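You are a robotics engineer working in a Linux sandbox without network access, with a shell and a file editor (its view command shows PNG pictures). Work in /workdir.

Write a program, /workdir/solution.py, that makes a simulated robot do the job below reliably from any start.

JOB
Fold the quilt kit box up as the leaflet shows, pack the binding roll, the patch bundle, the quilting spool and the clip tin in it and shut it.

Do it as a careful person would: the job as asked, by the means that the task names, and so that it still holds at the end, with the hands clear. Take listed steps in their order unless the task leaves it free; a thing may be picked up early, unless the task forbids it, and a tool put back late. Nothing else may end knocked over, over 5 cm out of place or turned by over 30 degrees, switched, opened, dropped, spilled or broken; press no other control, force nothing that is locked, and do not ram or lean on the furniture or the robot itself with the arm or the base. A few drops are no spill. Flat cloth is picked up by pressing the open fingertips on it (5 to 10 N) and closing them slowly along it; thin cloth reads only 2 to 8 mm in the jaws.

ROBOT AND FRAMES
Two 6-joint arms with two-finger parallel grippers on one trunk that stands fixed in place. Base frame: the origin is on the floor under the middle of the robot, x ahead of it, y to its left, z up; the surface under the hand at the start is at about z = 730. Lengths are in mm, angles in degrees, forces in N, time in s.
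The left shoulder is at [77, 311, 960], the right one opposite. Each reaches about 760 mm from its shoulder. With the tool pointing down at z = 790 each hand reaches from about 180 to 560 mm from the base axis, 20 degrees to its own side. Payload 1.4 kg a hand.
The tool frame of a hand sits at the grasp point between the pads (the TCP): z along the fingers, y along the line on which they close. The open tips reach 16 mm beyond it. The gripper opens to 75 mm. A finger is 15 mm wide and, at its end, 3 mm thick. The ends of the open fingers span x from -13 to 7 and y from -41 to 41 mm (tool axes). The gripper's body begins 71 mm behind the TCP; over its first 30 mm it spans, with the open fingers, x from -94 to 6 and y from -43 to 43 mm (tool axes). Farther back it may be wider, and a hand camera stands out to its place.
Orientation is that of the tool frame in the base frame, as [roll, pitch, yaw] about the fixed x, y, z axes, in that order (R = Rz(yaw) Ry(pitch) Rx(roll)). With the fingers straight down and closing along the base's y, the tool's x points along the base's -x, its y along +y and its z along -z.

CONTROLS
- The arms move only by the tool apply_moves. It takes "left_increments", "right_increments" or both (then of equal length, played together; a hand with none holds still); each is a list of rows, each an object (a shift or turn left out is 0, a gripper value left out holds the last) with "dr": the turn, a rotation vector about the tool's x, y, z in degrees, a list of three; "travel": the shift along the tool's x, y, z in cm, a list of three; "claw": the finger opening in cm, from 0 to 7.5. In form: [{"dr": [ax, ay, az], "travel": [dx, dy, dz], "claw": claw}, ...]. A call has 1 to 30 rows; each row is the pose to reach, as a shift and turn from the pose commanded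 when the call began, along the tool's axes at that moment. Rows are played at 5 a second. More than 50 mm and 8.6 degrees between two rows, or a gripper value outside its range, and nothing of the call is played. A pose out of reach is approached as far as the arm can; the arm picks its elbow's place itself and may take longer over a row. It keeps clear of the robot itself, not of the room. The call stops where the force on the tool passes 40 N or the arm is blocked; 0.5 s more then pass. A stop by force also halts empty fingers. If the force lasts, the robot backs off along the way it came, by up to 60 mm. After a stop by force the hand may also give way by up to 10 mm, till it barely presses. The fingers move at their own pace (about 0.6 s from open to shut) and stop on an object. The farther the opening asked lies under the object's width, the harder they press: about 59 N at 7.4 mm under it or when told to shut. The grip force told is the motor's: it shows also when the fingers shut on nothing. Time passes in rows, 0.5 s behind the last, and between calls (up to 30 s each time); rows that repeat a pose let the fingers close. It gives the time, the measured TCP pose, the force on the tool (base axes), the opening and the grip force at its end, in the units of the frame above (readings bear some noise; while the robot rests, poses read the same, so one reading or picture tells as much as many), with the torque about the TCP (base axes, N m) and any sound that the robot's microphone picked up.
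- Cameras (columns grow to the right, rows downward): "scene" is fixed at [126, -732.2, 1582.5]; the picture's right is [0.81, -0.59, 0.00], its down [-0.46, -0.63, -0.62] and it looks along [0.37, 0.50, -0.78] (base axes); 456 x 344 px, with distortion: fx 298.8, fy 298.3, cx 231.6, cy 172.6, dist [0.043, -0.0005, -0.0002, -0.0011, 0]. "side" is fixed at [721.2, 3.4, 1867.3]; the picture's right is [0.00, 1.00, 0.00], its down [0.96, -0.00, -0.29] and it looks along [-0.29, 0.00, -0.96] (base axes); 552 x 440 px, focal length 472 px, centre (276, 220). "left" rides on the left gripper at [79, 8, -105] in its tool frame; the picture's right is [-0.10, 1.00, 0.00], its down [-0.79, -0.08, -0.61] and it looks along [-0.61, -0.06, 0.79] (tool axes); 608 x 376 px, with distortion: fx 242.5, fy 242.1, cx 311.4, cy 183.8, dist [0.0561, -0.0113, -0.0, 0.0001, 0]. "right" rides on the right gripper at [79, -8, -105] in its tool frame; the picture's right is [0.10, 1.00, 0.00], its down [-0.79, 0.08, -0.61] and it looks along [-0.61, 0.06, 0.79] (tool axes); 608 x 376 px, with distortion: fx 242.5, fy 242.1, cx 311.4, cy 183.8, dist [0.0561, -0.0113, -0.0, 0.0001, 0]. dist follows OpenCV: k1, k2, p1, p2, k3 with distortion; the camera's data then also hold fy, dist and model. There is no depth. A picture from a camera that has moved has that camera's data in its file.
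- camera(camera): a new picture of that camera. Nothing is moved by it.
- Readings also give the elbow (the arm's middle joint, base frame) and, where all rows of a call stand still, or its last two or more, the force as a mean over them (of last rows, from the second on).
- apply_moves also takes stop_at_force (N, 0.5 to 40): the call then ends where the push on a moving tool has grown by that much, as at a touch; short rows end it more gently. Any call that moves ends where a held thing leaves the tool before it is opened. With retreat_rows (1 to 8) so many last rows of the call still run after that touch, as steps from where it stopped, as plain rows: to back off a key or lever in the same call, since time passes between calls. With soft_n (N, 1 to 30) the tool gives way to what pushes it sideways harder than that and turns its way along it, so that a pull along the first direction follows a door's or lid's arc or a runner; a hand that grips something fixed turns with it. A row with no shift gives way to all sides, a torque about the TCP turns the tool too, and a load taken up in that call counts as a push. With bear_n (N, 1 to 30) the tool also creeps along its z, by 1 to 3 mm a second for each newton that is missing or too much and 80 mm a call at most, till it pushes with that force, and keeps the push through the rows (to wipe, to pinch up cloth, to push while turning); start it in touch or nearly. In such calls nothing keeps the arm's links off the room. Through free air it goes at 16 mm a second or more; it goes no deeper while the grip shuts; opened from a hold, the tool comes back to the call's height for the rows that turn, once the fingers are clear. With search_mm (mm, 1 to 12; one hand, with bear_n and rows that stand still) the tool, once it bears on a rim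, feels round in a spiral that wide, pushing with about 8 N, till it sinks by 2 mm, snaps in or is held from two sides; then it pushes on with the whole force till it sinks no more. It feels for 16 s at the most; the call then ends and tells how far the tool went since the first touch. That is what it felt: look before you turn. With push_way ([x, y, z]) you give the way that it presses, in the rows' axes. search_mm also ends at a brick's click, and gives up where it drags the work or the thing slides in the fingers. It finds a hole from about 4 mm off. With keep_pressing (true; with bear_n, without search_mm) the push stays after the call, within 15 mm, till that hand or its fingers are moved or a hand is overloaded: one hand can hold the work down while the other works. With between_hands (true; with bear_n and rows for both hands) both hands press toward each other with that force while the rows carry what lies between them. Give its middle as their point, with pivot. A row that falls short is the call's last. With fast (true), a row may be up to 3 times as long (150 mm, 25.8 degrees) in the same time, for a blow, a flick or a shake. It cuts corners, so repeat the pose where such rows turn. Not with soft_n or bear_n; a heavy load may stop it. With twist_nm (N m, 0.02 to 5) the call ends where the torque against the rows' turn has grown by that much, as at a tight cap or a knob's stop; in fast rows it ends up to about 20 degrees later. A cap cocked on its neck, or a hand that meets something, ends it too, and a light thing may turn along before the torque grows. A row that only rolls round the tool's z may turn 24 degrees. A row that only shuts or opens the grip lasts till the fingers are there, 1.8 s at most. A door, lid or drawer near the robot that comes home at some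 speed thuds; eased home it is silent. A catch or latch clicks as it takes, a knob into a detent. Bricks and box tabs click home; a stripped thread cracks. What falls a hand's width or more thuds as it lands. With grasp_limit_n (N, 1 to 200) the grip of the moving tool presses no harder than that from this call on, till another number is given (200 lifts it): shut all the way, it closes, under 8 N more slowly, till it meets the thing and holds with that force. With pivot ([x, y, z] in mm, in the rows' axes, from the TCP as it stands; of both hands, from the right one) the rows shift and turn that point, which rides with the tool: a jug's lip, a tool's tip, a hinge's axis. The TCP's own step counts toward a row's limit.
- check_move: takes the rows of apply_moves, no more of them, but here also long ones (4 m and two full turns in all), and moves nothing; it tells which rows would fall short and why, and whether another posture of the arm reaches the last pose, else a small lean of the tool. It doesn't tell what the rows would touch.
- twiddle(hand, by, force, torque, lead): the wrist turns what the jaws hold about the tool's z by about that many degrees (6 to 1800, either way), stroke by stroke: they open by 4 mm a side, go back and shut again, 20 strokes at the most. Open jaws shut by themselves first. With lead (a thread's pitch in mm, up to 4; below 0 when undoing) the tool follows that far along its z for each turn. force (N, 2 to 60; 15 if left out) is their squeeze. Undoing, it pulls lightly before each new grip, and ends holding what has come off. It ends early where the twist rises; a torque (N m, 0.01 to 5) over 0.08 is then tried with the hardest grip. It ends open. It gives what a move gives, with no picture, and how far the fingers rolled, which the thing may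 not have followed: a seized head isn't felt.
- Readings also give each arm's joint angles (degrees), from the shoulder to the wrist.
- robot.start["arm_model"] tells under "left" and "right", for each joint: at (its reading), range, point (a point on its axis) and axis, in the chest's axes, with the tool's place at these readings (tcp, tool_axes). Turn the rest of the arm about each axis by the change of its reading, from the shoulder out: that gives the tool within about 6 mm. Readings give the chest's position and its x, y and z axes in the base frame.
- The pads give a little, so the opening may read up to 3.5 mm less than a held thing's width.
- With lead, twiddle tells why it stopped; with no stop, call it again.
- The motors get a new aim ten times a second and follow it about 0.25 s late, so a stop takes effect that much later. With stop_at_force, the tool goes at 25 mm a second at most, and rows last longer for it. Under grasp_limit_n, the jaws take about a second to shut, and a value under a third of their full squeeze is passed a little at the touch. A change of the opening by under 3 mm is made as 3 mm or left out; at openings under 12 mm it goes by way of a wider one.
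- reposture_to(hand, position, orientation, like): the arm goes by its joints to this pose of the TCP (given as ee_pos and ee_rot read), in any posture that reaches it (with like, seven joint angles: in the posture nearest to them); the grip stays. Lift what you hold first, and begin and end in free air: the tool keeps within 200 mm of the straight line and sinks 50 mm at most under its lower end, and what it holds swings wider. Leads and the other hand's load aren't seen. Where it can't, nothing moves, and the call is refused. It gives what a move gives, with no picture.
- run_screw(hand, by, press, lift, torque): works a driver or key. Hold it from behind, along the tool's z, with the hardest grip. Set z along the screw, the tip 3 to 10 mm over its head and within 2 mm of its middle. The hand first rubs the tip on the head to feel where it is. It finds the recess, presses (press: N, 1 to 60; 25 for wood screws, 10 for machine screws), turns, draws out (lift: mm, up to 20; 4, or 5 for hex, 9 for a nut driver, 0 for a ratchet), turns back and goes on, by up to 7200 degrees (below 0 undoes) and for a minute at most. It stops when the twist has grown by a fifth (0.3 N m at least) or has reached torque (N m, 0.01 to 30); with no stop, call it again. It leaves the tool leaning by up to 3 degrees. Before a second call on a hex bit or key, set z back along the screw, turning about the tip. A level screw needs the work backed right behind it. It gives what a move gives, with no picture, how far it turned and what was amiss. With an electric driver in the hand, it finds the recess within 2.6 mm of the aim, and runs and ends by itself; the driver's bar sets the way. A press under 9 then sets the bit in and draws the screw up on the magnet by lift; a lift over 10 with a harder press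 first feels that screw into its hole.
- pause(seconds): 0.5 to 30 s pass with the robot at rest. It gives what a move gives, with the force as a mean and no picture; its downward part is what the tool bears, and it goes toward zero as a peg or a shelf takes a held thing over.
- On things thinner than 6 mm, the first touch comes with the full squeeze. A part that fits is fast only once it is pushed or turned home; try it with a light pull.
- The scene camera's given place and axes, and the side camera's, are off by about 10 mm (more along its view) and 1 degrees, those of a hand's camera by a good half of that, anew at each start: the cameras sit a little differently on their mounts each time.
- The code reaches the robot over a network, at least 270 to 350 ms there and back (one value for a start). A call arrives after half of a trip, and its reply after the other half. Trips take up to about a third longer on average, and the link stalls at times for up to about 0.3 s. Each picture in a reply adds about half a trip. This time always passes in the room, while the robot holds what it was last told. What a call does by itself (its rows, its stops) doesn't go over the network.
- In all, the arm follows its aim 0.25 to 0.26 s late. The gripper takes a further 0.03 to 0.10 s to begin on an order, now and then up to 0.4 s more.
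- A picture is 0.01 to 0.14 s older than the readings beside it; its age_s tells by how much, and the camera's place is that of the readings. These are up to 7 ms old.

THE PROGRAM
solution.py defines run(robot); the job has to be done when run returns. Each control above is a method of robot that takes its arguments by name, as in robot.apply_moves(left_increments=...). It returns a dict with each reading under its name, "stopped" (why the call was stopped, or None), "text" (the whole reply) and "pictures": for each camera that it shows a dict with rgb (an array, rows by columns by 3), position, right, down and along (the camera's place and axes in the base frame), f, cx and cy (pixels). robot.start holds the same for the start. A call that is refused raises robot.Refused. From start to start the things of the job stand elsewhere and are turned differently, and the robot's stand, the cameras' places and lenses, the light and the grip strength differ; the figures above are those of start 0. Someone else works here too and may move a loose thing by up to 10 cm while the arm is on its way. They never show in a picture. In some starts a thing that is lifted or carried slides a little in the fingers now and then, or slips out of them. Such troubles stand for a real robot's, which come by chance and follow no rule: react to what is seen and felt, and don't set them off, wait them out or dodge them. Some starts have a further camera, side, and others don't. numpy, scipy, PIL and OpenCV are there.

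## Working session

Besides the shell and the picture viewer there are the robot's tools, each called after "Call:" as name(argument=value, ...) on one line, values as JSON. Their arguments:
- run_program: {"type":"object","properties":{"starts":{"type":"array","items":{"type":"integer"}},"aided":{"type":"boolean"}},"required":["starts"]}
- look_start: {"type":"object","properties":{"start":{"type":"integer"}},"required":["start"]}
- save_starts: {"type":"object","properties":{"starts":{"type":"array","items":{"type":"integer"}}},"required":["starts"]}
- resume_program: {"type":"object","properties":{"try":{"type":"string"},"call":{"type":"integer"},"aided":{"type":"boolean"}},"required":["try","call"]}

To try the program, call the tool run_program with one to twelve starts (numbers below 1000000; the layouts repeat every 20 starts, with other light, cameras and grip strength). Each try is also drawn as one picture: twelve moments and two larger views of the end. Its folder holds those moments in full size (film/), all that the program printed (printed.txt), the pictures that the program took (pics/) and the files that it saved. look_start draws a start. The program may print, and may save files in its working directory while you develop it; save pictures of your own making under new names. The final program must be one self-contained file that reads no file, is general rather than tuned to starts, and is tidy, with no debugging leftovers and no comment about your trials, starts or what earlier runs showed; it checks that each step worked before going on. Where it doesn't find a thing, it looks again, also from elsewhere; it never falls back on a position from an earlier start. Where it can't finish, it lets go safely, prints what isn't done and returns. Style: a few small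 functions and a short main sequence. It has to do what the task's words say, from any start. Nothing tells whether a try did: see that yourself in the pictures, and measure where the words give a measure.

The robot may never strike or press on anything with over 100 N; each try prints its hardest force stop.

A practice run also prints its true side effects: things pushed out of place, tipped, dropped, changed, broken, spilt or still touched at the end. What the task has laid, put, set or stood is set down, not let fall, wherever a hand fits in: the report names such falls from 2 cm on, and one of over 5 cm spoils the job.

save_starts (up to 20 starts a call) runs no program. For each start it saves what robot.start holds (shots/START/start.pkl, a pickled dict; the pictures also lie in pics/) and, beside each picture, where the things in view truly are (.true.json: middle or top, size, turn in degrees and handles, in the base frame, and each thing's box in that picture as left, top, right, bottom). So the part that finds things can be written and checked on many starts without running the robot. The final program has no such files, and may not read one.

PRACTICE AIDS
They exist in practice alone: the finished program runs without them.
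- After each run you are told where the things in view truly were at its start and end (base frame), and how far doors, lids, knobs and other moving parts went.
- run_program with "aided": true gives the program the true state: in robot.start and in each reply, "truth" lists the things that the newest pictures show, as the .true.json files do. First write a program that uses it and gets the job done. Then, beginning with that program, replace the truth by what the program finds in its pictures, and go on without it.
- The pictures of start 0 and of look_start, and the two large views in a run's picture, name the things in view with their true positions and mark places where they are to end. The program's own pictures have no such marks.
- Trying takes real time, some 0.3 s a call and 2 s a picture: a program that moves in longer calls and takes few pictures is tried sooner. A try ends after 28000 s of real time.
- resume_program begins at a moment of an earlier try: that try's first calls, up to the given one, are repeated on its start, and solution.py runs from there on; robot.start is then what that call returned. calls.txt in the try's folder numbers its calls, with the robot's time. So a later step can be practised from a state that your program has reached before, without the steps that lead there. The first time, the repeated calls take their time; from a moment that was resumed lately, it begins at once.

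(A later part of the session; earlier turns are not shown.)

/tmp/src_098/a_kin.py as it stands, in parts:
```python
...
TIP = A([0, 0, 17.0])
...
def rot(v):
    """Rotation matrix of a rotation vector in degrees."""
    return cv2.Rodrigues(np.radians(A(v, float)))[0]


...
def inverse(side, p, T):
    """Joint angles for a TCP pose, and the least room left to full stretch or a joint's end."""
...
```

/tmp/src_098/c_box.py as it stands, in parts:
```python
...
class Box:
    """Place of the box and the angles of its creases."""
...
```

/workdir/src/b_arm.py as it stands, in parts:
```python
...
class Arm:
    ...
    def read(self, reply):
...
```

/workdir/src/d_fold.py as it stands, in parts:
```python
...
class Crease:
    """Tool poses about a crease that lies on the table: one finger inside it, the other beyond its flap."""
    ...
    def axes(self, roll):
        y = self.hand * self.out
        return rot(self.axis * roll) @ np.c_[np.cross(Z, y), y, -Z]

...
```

```bash
cd /workdir && cat src/c_eye.py src/c_things.py
```

```text
class Picture:
    """A hand camera's picture without distortion or colour cast, and how that camera is said to sit on its tool."""

    def __init__(self, data, p, R):
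        self.focal, self.middle = A([data['f'], data.get('fy', data['f'])]), A([data['cx'], data['cy']]) - 0.5
        K = np.c_[np.diag([*self.focal, 1])[:, :2], [*self.middle, 1]]
        self.rgb = cv2.undistort(np.asarray(data['rgb'], np.uint8), K, A(data.get('dist', [0.0] * 5))).astype('f4')
        gripper = self.rgb[315:355, 230:390].mean((0, 1))
        self.rgb *= gripper.mean() / gripper
        self.axes = Rotation.from_matrix(R.T @ np.c_[data['right'], data['down'], data['along']]).as_matrix()
        self.lens = (A(data['position']) - p) @ R

    def pixels(self, points, eye, axes):
        v = (points - eye) @ axes
        return v[..., :2] / np.maximum(v[..., 2:], 1) * self.focal + self.middle

    def colours(self, pixels):
        return cv2.remap(self.rgb, pixels.astype('f4'), None, cv2.INTER_LINEAR)

    def kinds(self, pixels):
        """1 where pixels show card, -1 where they show the table."""
        r, g, b = np.moveaxis(self.colours(pixels), -1, 0)
        return 1 * ((abs(g - r) < 0.1 * r) & (b > 0.8 * r) & (r > 80)) - ((g > 1.16 * r) & (g > 1.04 * b) & (g > 20))

    def edges(self, pixels, normals, reach):
        """How far along its normal from each pixel the card ends, and whether it does within reach."""
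        s = np.arange(-reach - 4, reach + 4.1, 0.5)
        line = self.colours(pixels[:, None] + normals[:, None] * s[:, None])
        red, inner, outer, s = line[..., 0], line[:, :-16], line[:, 16:], s[8:-8]
        drop = red[:, 6:-10] - red[:, 10:-6]
        fits = (abs(inner[..., 1] / (inner[..., 0] + 1) - 1) < 0.12) & (inner[..., 2] > 0.78 * inner[..., 0])
        fits &= (drop > 0.2 * inner[..., 0]) & (inner[..., 0] > 60) & (outer[..., 1] > 0)
        if reach > 3:
            fits &= (outer[..., 1] * inner[..., 0] > 1.15 * outer[..., 0] * inner[..., 1])
        score = drop * fits * (1 - 0.4 * abs(s) / reach)
        best, rows = score.argmax(1), np.arange(len(pixels))
        near = np.clip(best[:, None] + np.arange(-3, 4), 0, len(s) - 1)
        weight = drop[rows[:, None], near].clip(0.01) ** 2
        return (weight * s[near]).sum(1) / weight.sum(1), (score[rows, best] > 0) & (abs(s[best]) < reach)

    def outline(self, box, eye, axes, gap):
        """The box's rim points with no card just beyond them: their numbers, pixels and outward normals."""
        points, steps = box.rims(eye)
        pixels = self.pixels(points, eye, axes)
        along = self.pixels(points + steps, eye, axes) - pixels
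        normals = along[:, ::-1] * [-1, 1] / (norm(along)[:, None] + 1e-9)
        free = ((points - eye) @ axes[:, 2] > 40) & (abs(pixels - self.middle) < self.middle).all(1)
        free &= ~box.covers(eye, points + normals @ axes[:, :2].T * gap)
        return np.flatnonzero(free), pixels[free], normals[free]

    def agreement(self, box, eye, axes):
        """How many outline points the picture bears out, and how many it denies."""
        _, pixels, normals = self.outline(box, eye, axes, 8)
        if not len(pixels):
            return 0, 0
        inside, outside = self.kinds(pixels[:, None] + normals[:, None] * A([[-3], [3]])).T
        return ((inside > 0) & (outside < 0)).sum(), (inside < 0).sum()

    def search(self, box, eye, axes, turns):
        """The place and turn, out of all on the table, at which the box's outline covers most card."""
        corner, cell = box.centre[:2] - 520, 4
        grid = np.dstack([*np.mgrid[:260, :260] * cell + corner[:, None, None], np.full((260, 260), TABLE + CARD)])
        seen = self.kinds(self.pixels(grid, eye, axes)).astype('f4')
        best = -np.inf, None
        for turn in turns:
            shape = np.zeros((200, 200), 'u1')
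            for name, (R, p) in Box(box.centre, box.yaw + turn, list(box.angle.values())).frames().items():
                points = p + np.c_[SHAPES[name], SHAPES[name][:, 0] * 0] @ R.T
                points += (points - eye) * (points[:, 2:] - TABLE - CARD) / (eye[2] - points[:, 2:])
                cv2.fillPoly(shape, [np.round((points - box.centre)[:, 1::-1] / cell + 100).astype('i4')], 1)
            wide = cv2.dilate(shape, np.ones((9, 9), 'u1'))
            band = wide - cv2.erode(shape, np.ones((9, 9), 'u1'))
            score = cv2.matchTemplate(np.pad(seen, 25), (2.0 * shape - 1).astype('f4') * band, cv2.TM_CCORR)
            at = A(np.unravel_index(score.argmax(), score.shape))
            best = max(best, (score.max(), [*(corner + (at + 75) * cell), box.yaw + turn]))
        return best[1]

    def fingertip(self, pixel):
        """The end of the dark finger that points up near a pixel, where it shows against the card."""
        u, v = np.round(pixel).astype(int)
        red = self.rgb[v - 45:v + 45, u - 40:u + 41, 0]
        finger = np.percentile(red[-8:], 10)
        count, labels, stats, _ = cv2.connectedComponentsWithStats((red < 1.45 * finger + 8).astype('u1'), connectivity=4)
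        label = np.bincount(labels[-1], minlength=count + 1)[1:].argmax() + 1
        top = stats[min(label, count - 1), cv2.CC_STAT_TOP]
        columns = np.flatnonzero(labels[top] == label)
        if not (6 < top < 75 and 0 < len(columns) < 7 and 8 < columns.mean() < 72):
            return None
        left = int(columns.mean()) - 7
        patch = red[top - 5:top + 6, left:left + 16]
        ground = np.median(patch[:3])
        if patch[:3].min() < max(0.85 * ground, 2.2 * finger) or patch[:, [0, -1]].min() < 0.75 * ground:
            return None
        dark = ((ground - patch) / (ground - finger)).clip(0, 1)
        dark[dark < 0.15] = 0
        middle = dark[4:9].sum(0) @ np.arange(16) / dark[4:9].sum()
        height = dark[:, int(middle):int(middle) + 2].max(1).sum()
        return A([u - 40 + left + middle, v - 45 + top + 5.5 - height])

    def fingertips(self, opening):
        """The ends of the wide open fingers in the tool's frame, each with its pixel."""
        ends = [A([5.6, way * 39.6, 16]) for way in (-1, 1) if opening > 74.4]
        pairs = [(end, self.fingertip(self.pixels(end, self.lens, self.axes))) for end in ends]
        return [pair for pair in pairs if pair[1] is not None]


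# Colours as log(red / green), log(blue / green).
HUES = {'spool': (0.24, -0.8), 'roll': (0.55, 0), 'bundle': (-0.22, 0.24), 'tin': (-0.54, -0.26),
        'board': (0.19, -0.32), 'table': (-0.24, -0.13), 'grey': (0, -0.02)}
# Width, length, height, corner radius, and the heights between which the colour shows.
SIZES = {'spool': (28, 28, 34, 14, (3, 21)), 'roll': (48, 48, 30, 24, (1, 30)),
         'bundle': (52, 53, 21, 2, (3, 21)), 'tin': (43, 61, 19, 7, (13, 19))}
BOARD = 8.0
WAYS = A([heading(a) for a in np.arange(7.5, 360, 15)])


class Thing:
    """One of the things to pack: the middle of its foot, and its turn."""

    def __init__(self, name, foot, yaw):
        self.name, self.foot, self.yaw = name, foot, yaw
        self.width, self.length, self.height, self.corner, self.band = SIZES[name]

    def outline(self):
        core = A([self.width / 2 - self.corner, self.length / 2 - self.corner, 0])
        return self.foot + (np.sign(WAYS) * core + WAYS * self.corner) @ rot(self.yaw * Z).T

    def coloured(self, eye):
        """Points that span what an eye sees of its colour. The spool's wooden end hides the far half of the thread."""
        points = self.outline()
        if self.name == 'spool':
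            way = heading(atan(*(eye - self.foot)[1::-1]))
            points = points - np.minimum((points - self.foot) @ way, 0)[:, None] * way
        return np.vstack([points + z * Z for z in self.band])


class Scene:
    """A picture sorted by colour, and where it was taken from."""

    def __init__(self, picture, eye, axes):
        self.picture, self.eye, self.axes = picture, eye, axes
        light = np.log(cv2.GaussianBlur(picture.rgb, (0, 0), 0.8) + 2)
        self.hues = norm((light[..., ::2] - light[..., 1:2])[:, :, None] - A(list(HUES.values()))).argmin(2)

    def patch(self, hue, z):
        """The pixels of a colour, and the places at a height over the work area that they show."""
        mask = cv2.morphologyEx((self.hues == list(HUES).index(hue)).astype('u1'), cv2.MORPH_OPEN, np.ones((3, 3)))
        pixels = np.argwhere(mask)[:, ::-1]
        rays = np.c_[(pixels - self.picture.middle) / self.picture.focal, np.ones(len(pixels))] @ self.axes.T
        places = self.eye + rays * (z - self.eye[2]) / np.minimum(rays[:, 2:], -1e-3)
        near = (abs(places[:, :2] - [450, 100]) < [290, 380]).all(1)
        return pixels[near], places[near]

    def find(self, name):
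        """The thing of that name and how far its outline misses the picture, or None."""
        pixels, places = self.patch(name, TABLE + BOARD + np.mean(SIZES[name][4]))
        if len(pixels) < 40:
            return None
        middle = max(places[::len(places) // 40], key=lambda p: (norm(places - p) < 35).sum())
        for _ in range(3):
            own = norm(places - middle) < SIZES[name][1]
            middle = places[own].mean(0)
        if own.sum() < 40:
            return None
        on_board = (norm(self.patch('board', TABLE + BOARD)[1] - middle) < 60).sum() > (2 if name == 'spool' else 0.6) * own.sum()
        spans = (pixels[own] @ WAYS[:, :2].T).max(0) + 1.8

        def thing(v):
            return Thing(name, A([v[0], v[1], TABLE + BOARD * on_board]), v[2])

        def misses(v):
            drawn = self.picture.pixels(thing(v).coloured(self.eye), self.eye, self.axes)
            return ((drawn @ WAYS[:, :2].T).max(0) - spans) * norm(middle - self.eye) / self.picture.focal[0]

        best = min((least_squares(misses, [*middle[:2], yaw], loss='soft_l1', max_nfev=20) for yaw in (5, 50, 95, 140)),
                   key=lambda fit: fit.cost)
        return thing(best.x), abs(best.fun).mean()
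```

View /workdir/start0/pics/000_side.png

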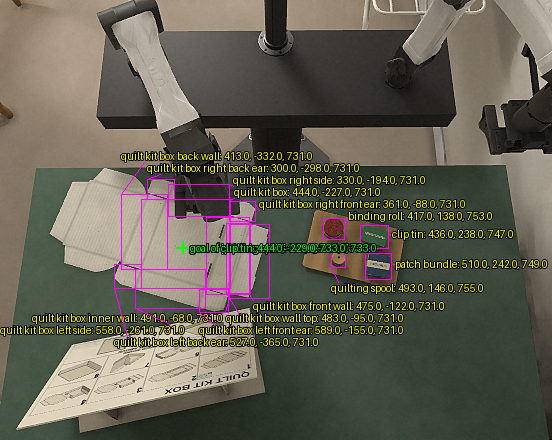

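```bash
cd /workdir && ls -d runs/10* runs/099*; for r in $(ls -d runs/101*); do echo $r; grep -v look $r/out.txt | sed -e 's/  */ /g; s/\[ /[/g' | grep -i 'clamp\|bend\|dragged\|done\|held\|hold\|!' | cut -c1-150 | head -30; done; tail -30 solution.py | cut -c1-200
```

```text
runs/099_start16
runs/099_start2
runs/099_start3
runs/099_start8
runs/100_start2
runs/100_start8
runs/101_start11
runs/101_start11
! 14 right ["right hand out of reach, approached as far as the arm can: row 19 (row 19: the arm would meet the robot's body; short by 5.0 mm and 5.0 d
! 16 right ["right hand out of reach, approached as far as the arm can: row 4 (row 4: the arm would meet the robot's body; short by 13.0 mm and 1.0 de
! 17 right ["right hand out of reach, approached as far as the arm can: row 3 (row 3: the arm would meet the robot's body; short by 3.0 mm and 0.0 deg
! 25 right ["right hand out of reach, approached as far as the arm can: row 1 (row 1: the arm would meet the robot's body; short by 17.0 mm and 1.0 de
! 26 right ["right hand out of reach, approached as far as the arm can: row 1 (row 1: the arm would meet the robot's body; short by 5.0 mm and 1.0 deg
! 27 right ["right hand out of reach, approached as far as the arm can: row 1 (row 1: the arm would meet the robot's body; short by 13.0 mm and 1.0 de
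! 31 right ["right hand out of reach, approached as far as the arm can: row 1 (row 1: the arm would meet the robot's body; short by 18.0 mm and 1.0 de
! 32 right ["right hand out of reach, approached as far as the arm can: row 2 (row 2: the arm would meet the robot's body; short by 4.0 mm and 1.0 deg
! 33 right ["right hand out of reach, approached as far as the arm can: row 1 (row 1: the arm would meet the robot's body; short by 12.0 mm and 1.0 de
! 37 right ["right hand out of reach, approached as far as the arm can: row 1 (row 1: the arm would meet the robot's body; short by 17.0 mm and 1.0 de
! 38 right ["right hand out of reach, approached as far as the arm can: row 1 (row 1: the arm would meet the robot's body; short by 4.0 mm and 1.0 deg
! 39 right ["right hand out of reach, approached as far as the arm can: row 1 (row 1: the arm would meet the robot's body; short by 11.0 mm and 1.0 de
! 43 right ["right hand out of reach, approached as far as the arm can: row 1 (row 1: the arm would meet the robot's body; short by 19.0 mm and 1.0 de
! 44 right ["right hand out of reach, approached as far as the arm can: row 2 (row 2: the arm would meet the robot's body; short by 4.0 mm and 1.0 deg
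! 45 right ["right hand out of reach, approached as far as the arm can: row 1 (row 1: the arm would meet the robot's body; short by 12.0 mm and 1.0 de
! 49 right ["right hand out of reach, approached as far as the arm can: row 1 (row 1: the arm would meet the robot's body; short by 16.0 mm and 1.0 de
! 50 right ["right hand out of reach, approached as far as the arm can: row 3 (row 3: the arm would meet the robot's body; short by 6.0 mm and 1.0 deg
! 51 right ["right hand out of reach, approached as far as the arm can: row 1 (row 1: the arm would meet the robot's body; short by 10.0 mm and 1.0 de
! 55 right ["right hand out of reach, approached as far as the arm can: row 1 (row 1: the arm would meet the robot's body; short by 13.0 mm and 0.0 de
! 57 right ["right hand out of reach, approached as far as the arm can: row 3 (row 3: the arm would meet the robot's body; short by 4.0 mm and 0.0 deg
! 58 right ["right hand out of reach, approached as far as the arm can: row 1 (row 1: the arm would meet the robot's body; short by 8.0 mm and 1.0 deg
! 62 right ["right hand out of reach, approached as far as the arm can: row 1 (row 1: the arm would meet the robot's body; short by 11.0 mm and 0.0 de
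! 64 right ["right hand out of reach, approached as far as the arm can: row 1 (row 1: the arm would meet the robot's body; short by 12.0 mm and 3.0 de
! 66 right ["right hand out of reach, approached as far as the arm can: row 4 (row 4: the arm would meet the robot's body; short by 5.0 mm and 0.0 deg
! 67 right ["right hand out of reach, approached as far as the arm can: row 1 (row 1: the arm would meet the robot's body; short by 4.0 mm and 1.0 deg
! 71 right ["right hand out of reach, approached as far as the arm can: row 1 (row 1: the arm would meet the robot's body; short by 9.0 mm and 0.0 deg
! 73 right ["right hand out of reach, approached as far as the arm can: row 1 (row 1: the arm would meet the robot's body; short by 14.0 mm and 3.0 de
! 75 right ["right hand out of reach, approached as far as the arm can: row 6 (row 6: the arm would meet the robot's body; short by 6.0 mm and 0.0 deg
! 76 right ["right hand out of reach, approached as far as the arm can: row 1 (row 1: the arm would meet the robot's body; short by 4.0 mm and 1.0 deg
! 80 right ["right hand out of reach, approached as far as the arm can: row 1 (row 1: the arm would meet the robot's body; short by 5.0 mm and 0.0 deg
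    b=true_box();print({k:(((A(TRUTH[n]['centre'])-b.centre)@rot(b.yaw*Z)).round().tolist(),TRUTH[n]['yaw'],TRUTH[n]['tilt']) for k,n in LONG.items() if n in TRUTH})
def steps(w,first=0,last=99):
    for i,f in enumerate(STEPS):
        if first<=i<=last:
            f(w);w.robot.camera(camera='scene');print('DONE',f.__name__,' '.join(f"{k.replace('front ','f').replace('back ','b')}={TRUTH[k]['now']:.0f}" for k in CREASES if k in TRUTH and abs(TRUTH[k]
            if f is pack: where(w)
            mark(w,str(i+1))
BLOB=None
def main(w):
    arm=w.right
    park(w.left)
    survey(w, arm, [((-90, 0, 200), tool(0)), ((-70, -30, 120), tool(75)), ((-30, 60, 110), tool(-70, 25, 10)),
                        ((-50, -70, 110), tool(10, 30, 80)), ((-30, 10, 110), tool(-30, 25, -60))], wide=True);zero()
    for flap,along,hand,goal in (('side-',-20,1,Box([360,-250],0)),('side+',20,-1,None)):
        grip_flap(w,arm,flap,along,hand);w.loosen(to=goal);c=Crease(w.box,flap,along,hand)
        hinge = c.point - CARD / 2 * Z
        depth = (arm.pose()[0] - hinge)[2]
        at = TIP + depth * Z
        arm.move((hinge + Z, c.axes(0)), at=at, step=15, turn=3)
        mark(w,flap)
        roll = c.most_roll(arm, hinge, at, 54)
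        arm.move((hinge, c.axes(15), -3 * Z), (hinge, c.axes(roll), -4 * Z), at=at, turn=4);state(arm,f'bend {roll}',at)
        if goal:
            for i in range(2): arm.read(w.robot.pause(seconds=30));state(arm,'held',at)
        else:
            for i in range(4):
                arm.move((hinge, c.axes(-5), -3 * Z), at=at, turn=6);state(arm,'back',at)
                arm.move((hinge, c.axes(roll), -4 * Z), at=at, turn=6);state(arm,'again',at)
        for stop in ((c.spot(100, depth), c.axes(10), -1 * Z, 12), (c.spot(80, depth), c.axes(0), 0, 26),(c.spot(80, depth) + 45 * Z, c.axes(0), 0, 26)):
            arm.move(stop, at=c.outer_tip, hold=0);state(arm,'out',c.outer_tip(arm.opening))
```

```bash
cd /workdir && for r in $(ls -d runs/100* runs/099*); do echo $r; sed -e 's/  */ /g; s/\[ /[/g' $r/out.txt| grep -i 'bend\|DONE\|FAILED' | cut -c1-150 | head -14; done; cat clear.py
```

```text
runs/099_start16
56 bend 48 r [-83.6 -18.5 1.8] F [-5. -0. 7.] w 2.3 g 26 side-=135 d [10.4 3.9 -0.4] 
57 done r [-81.2 -18.2 75.5] F [-1. -2. -3.] w 26.1 g 0 side-=69 d [12.4 2.9 -1. ] 
113 bend 54 r [90.8 -22.5 2.2] F [-1. 0. 11.] w 2.3 g 59 side+=141 front ear+=-7 back ear+=-7 d [-7.5 -1.1 -0.6] 
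114 done r [85.5 -17.1 54.8] F [-0. 1. -3.] w 26.5 g 0 side+=73 front ear+=-1 back ear+=-1 d [-14.5 3.9 0.5] 
DONE fold_sides side-=78 side+=82
DONE fold_back_ears inner=21 side-=76 bear-=73 side+=82 bear+=69
DONE fold_front_ears inner=21 side-=79 fear-=84 bear-=73 side+=87 fear+=89 bear+=68
FAILED the box gives way under the finger
runs/099_start2
67 bend 48 r [-84.2 -21.6 2.5] F [-4. -0. 7.] w 2.5 g 20 side-=135 d [11.7 -1.4 -1. ] 
68 done r [-79.4 -15.3 77.9] F [-0. -1. -2.] w 26.5 g 0 side-=70 d [10.7 -3.4 -2.1] 
130 bend 54 r [93.8 -24.5 5.4] F [-1. 1. 11.] w 2.7 g 49 side+=142 front ear+=-7 back ear+=-7 d [-3.4 -2.3 -0.5] 
131 done r [91.5 -18.2 60.6] F [-2. 0. -1.] w 26.5 g 0 side+=74 front ear+=-1 back ear+=-1 d [-5.4 4.7 -0.5] 
runs/099_start3
56 bend 50 r [-82.8 -19.4 2.3] F [-4. -1. 7.] w 2.0 g 56 side-=137 front ear-=-2 back ear-=-2 d [13. 2.1 -0.9] 
57 done r [-78.2 -17.8 72.3] F [0. -1. -2.] w 26.1 g 0 side-=71 d [14. -0.9 -2. ] 
99 bend 54 r [93.2 -23.5 4.2] F [-0. 2. 11.] w 2.3 g 56 side+=142 front ear+=-7 back ear+=-7 d [-3.6 0.8 -0.3] 
100 done r [89.2 -19.3 64.8] F [-1. 1. -3.] w 26.1 g 0 side+=73 front ear+=-1 back ear+=-1 d [-7.6 5.8 0.3] 
runs/099_start8
FAILED the side- does not come up
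runs/100_start2
70 bend 50 r [-88.6 -18.6 -0.3] F [-7. -1. 7.] w 2.1 g 50 side-=138 front ear-=-3 back ear-=-3 d [9.3 1.5 -1. ] 
71 done r [-82.3 -19.2 68.3] F [0. -2. -4.] w 26.5 g 0 side-=72 front ear-=-1 back ear-=-1 d [11.3 -0.5 -1. ] 
102 bend 54 r [94.9 -23.4 5.1] F [1. 1. 11.] w 2.7 g 50 side+=142 front ear+=-7 back ear+=-7 d [-2.6 -0.7 -0.9] 
103 done r [86.5 -18.6 60.9] F [-1. 1. -2.] w 26.0 g 0 side+=73 front ear+=-1 back ear+=-1 d [-10.6 4.3 0.2] 
DONE fold_sides side-=80 side+=82 fear+=-6 bear+=-6
runs/100_start8
76 bend 48 r [-81.7 -19.4 0.7] F [-6. 1. 7.] w 2.2 g 58 side-=135 d [13.6 5. 0.2] 
77 done r [-81.4 -18.9 78.2] F [-1. -2. -3.] w 25.9 g 0 side-=69 d [10.6 2. 0.7] 
114 bend 54 r [92.9 -23.1 1.2] F [0. 1. 10.] w 2.6 g 58 side+=141 front ear+=-6 back ear+=-6 d [-8. 1.5 0.5] 
115 done r [87.1 -18.6 61.4] F [-1. 2. -3.] w 26.2 g 0 side+=74 front ear+=-1 back ear+=-1 d [-10. 7.5 0.5] 
DONE fold_sides side-=30 side+=78
import glob
exec(''.join(open(f).read() for f in sorted(glob.glob('/workdir/src/[a-c]_*.py'))))
from scipy.spatial import cKDTree
def cub(x0,x1,y0,y1,z0,z1,s=5):
    g=np.stack(np.meshgrid(*[np.linspace(a,b,max(2,int((b-a)/s)+2)) for a,b in((x0,x1),(y0,y1),(z0,z1))],indexing='ij'),-1)
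    m=np.ones(g.shape[:3],bool);m[1:-1,1:-1,1:-1]=False
    return g[m]
def hand(side,w):
    P=[cub(-94,6,-43,43,-101,-71),cub(-85,-3,-45,45,-170,-101),cub(58,102,-22-8*SIGN[side],22-8*SIGN[side],-132,-100),cub(0,70,-15,15,-140,-115)]
    for z in np.arange(16,-70,-4.):
        xb=np.interp(-z,[-16,0,21,36,50],[-5,-18,-40,-60,-92]);t=np.interp(-z,[-16,0,20,50,62],[2,6,12,22,22])
        for s in(1,-1): P.append(cub(xb,6,*sorted((s*w/2,s*(w/2+t))),z,z+.1))
    return np.vstack(P)
def put(side,w,p,R,at=TIP): return p+(hand(side,w)-at)@R.T
def gap(a,b):
    d,i=cKDTree(a).query(b);j=d.argmin();return round(d[j]),b[j].round().astype(int).tolist()
```

```bash
cd /workdir && cat > t.py <<'E'
import glob
exec(''.join(open(f).read() for f in sorted(glob.glob('/workdir/src/[a-d]_*.py'))))
def most(x,y,yaw,along,lean=0,hand=1):
    c=Crease(Box([x,y],yaw),'side-',along,hand);at=TIP+25*Z
    for roll in range(70,20,-1):
        R=c.axes(roll)@rot(lean*Y);q,room=inverse('right',c.point-R@at,R)
        if room>2: return roll,int(q[5])
    return 0,0
for hand in (1,-1):
  for x in (370,340,310):
    for y in (-220,-290):
        print(hand,x,y,[[most(x,y,yaw,al,0,hand) for al in (-40,40)] for yaw in (0,-15,-30)])
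print([(l,most(360,-220,0,-20,l),most(360,-220,-20,40,l)) for l in (-30,-15,0,15,30)])
E
python3 t.py; tail -30 runs/101_start11/out.txt | sed -e 's/  */ /g; s/\[ /[/g' | cut -c1-140
```

```text
1 370 -220 [[(51, -82), (48, -73)], [(54, -74), (49, -65)], [(59, -69), (52, -57)]]
1 370 -290 [[(52, -88), (51, -81)], [(53, -81), (50, -72)], [(56, -74), (51, -64)]]
1 340 -220 [[(57, -82), (54, -74)], [(59, -76), (55, -67)], [(64, -72), (58, -61)]]
1 340 -290 [[(58, -88), (56, -81)], [(59, -82), (56, -75)], [(62, -77), (57, -68)]]
1 310 -220 [[(62, -83), (59, -75)], [(65, -78), (60, -69)], [(70, -76), (63, -64)]]
1 310 -290 [[(64, -88), (62, -82)], [(65, -84), (61, -76)], [(67, -80), (62, -71)]]
-1 370 -220 [[(52, 89), (51, 97)], [(57, 96), (54, 104)], [(64, 100), (59, 109)]]
-1 370 -290 [[(52, 83), (52, 90)], [(55, 90), (54, 97)], [(60, 96), (57, 104)]]
-1 340 -220 [[(58, 89), (57, 96)], [(63, 94), (60, 102)], [(70, 98), (65, 106)]]
-1 340 -290 [[(57, 83), (58, 90)], [(60, 89), (59, 96)], [(65, 94), (62, 101)]]
-1 310 -220 [[(64, 89), (63, 95)], [(69, 93), (66, 100)], [(70, 97), (70, 103)]]
-1 310 -290 [[(63, 84), (64, 90)], [(66, 89), (65, 95)], [(70, 93), (68, 98)]]
[(-30, (55, -90), (67, -75)), (-15, (54, -85), (59, -69)), (0, (52, -80), (52, -63)), (15, (51, -75), (42, -54)), (30, (48, -69), (29, -42))]
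104 bend 50 r [-80.1 -21.4 3.5] F [-4. 1. 8.] w 2.0 g 56 side-=138 front ear-=-2 back ear-=-2 d [12.9 0.4 -0.5] 
105 held r [-82.1 -21.9 3.4] F [-4. 0. 7.] w 2.0 g 56 front ear-=-6 back ear-=-6 d [10.9 0.4 0. ] 
106 held r [-82.6 -21.8 3.4] F [-3. 0. 7.] w 2.0 g 56 d [9.9 0.4 0. ] 
107 out r [-90.4 -21.2 43.2] F [4. -0. -2.] w 13.2 g 1 side-=83 front ear-=-1 back ear-=-1 d [10.9 -1.6 -0.6] 
108 out r [-107.6 -22.8 43.7] F [5. -1. -1.] w 25.8 g 0 d [10.9 -1.6 -0.6] 
109 out r [-89.6 -17.8 89.5] F [-0. -2. -2.] w 25.8 g 0 d [10.9 -1.6 -0.6] 
111 look r 68 0 [372.3 -250.5 -0.8] moved [12.3 -0.5 -0.8] d [-1.4 -1.1 0.2] side-=39(82)
117 pinch r [91.9 -19. 5.3] F [7. 1. 18.] w 51.4 g 16 d [-0.4 -1.1 0.2] 
119 roll 48 r [94.1 -16.8 6.2] F [7. -1. 14.] w 26.8 g 0 side+=7 d [-2.4 -1.1 0.2] 
122 look r 49 0 [368.3 -251.1 -0.7] moved [-4. -0.6 0.1] d [-1.4 -0.5 0.1] side-=39(82)
128 pinch r [92.1 -19.4 5.4] F [8. 0. 18.] w 50.2 g 9 d [-1.4 -0.5 0.1] 
131 roll 48 r [94.6 -17.2 7.5] F [6. -1. 19.] w 45.8 g 11 side+=58 d [-2.4 -0.5 0.1] 
134 look r 57 0 [365. -252.1 -0.7] moved [-3.3 -1. 0. ] d [-1. 0.5 0. ] side-=39(82) side+=29(26)
140 pinch r [95.8 -18.2 5.4] F [5. 2. 17.] w 43.4 g 10 side+=26 d [-0. 0.5 0. ] 
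143 roll 48 r [95.9 -15.3 8.9] F [5. 1. 18.] w 39.4 g 10 side+=81 d [-0. 0.5 0. ] 
146 look r 48 0 [365.6 -251. -1. ] moved [0.6 1.2 -0.3] d [-0.7 -0.6 0.3] side-=39(82)
151 clamp 41 r [88.5 -23.7 22.9] F [8. -0. -1.] w 3.2 g 9 side+=86 d [-9.7 -4.6 -0.2] 
MARK side+ 152
153 bend 54 r [90.8 -24.1 2.1] F [-0. 1. 8.] w 3.6 g 12 side+=138 front ear+=-3 back ear+=-3 d [-11.7 -4.6 0.3] 
154 back r [96.4 -15.7 -0.7] F [-7. 0. 2.] w 2.8 g 7 side+=85 front ear+=-1 back ear+=-1 d [1.3 4.4 0.3] 
155 again r [90.7 -22. 0.3] F [1. 0. 8.] w 3.6 g 10 side+=139 front ear+=-4 back ear+=-4 d [-13.7 -2.6 0.3] 
156 back r [94.6 -15.5 -2.9] F [-8. -0. 1.] w 2.8 g 7 side+=85 front ear+=-1 back ear+=-1 d [-0.7 5.4 0.3] 
157 again r [89.2 -23.1 -1.9] F [1. 1. 8.] w 3.6 g 10 side+=138 front ear+=-4 back ear+=-4 d [-17.7 -3.6 0.5] 
158 back r [94.6 -16.2 -2.8] F [-7. -1. 1.] w 2.8 g 7 side+=85 front ear+=-1 back ear+=-1 d [0.3 6.4 0.3] 1
159 again r [86.5 -24.7 -3.8] F [-0. 1. 7.] w 3.4 g 10 side+=138 front ear+=-3 back ear+=-3 d [-21.7 -3.6 0.5] 
160 back r [93.8 -15.7 -3.4] F [-8. -0. 1.] w 2.8 g 7 side+=84 front ear+=-1 back ear+=-1 d [-0.7 7.4 0.3] 2
161 again r [85.6 -24.2 -5.1] F [2. -0. 7.] w 3.4 g 10 side+=138 front ear+=-3 back ear+=-3 d [-23.7 -3.6 0.5] 
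162 out r [101.7 -15.6 27.6] F [-6. -2. 1.] w 10.4 g 0 side+=87 front ear+=-1 back ear+=-1 d [-3.7 7.4 -0.1] 
163 out r [104.5 -17.1 27.1] F [-8. 0. 2.] w 25.6 g 0 side+=79 d [-10.7 6.4 0.5] 
164 out r [107.2 -15.7 70.4] F [-1. 1. -2.] w 25.6 g 0 d [-10.7 6.4 0.5] 
```

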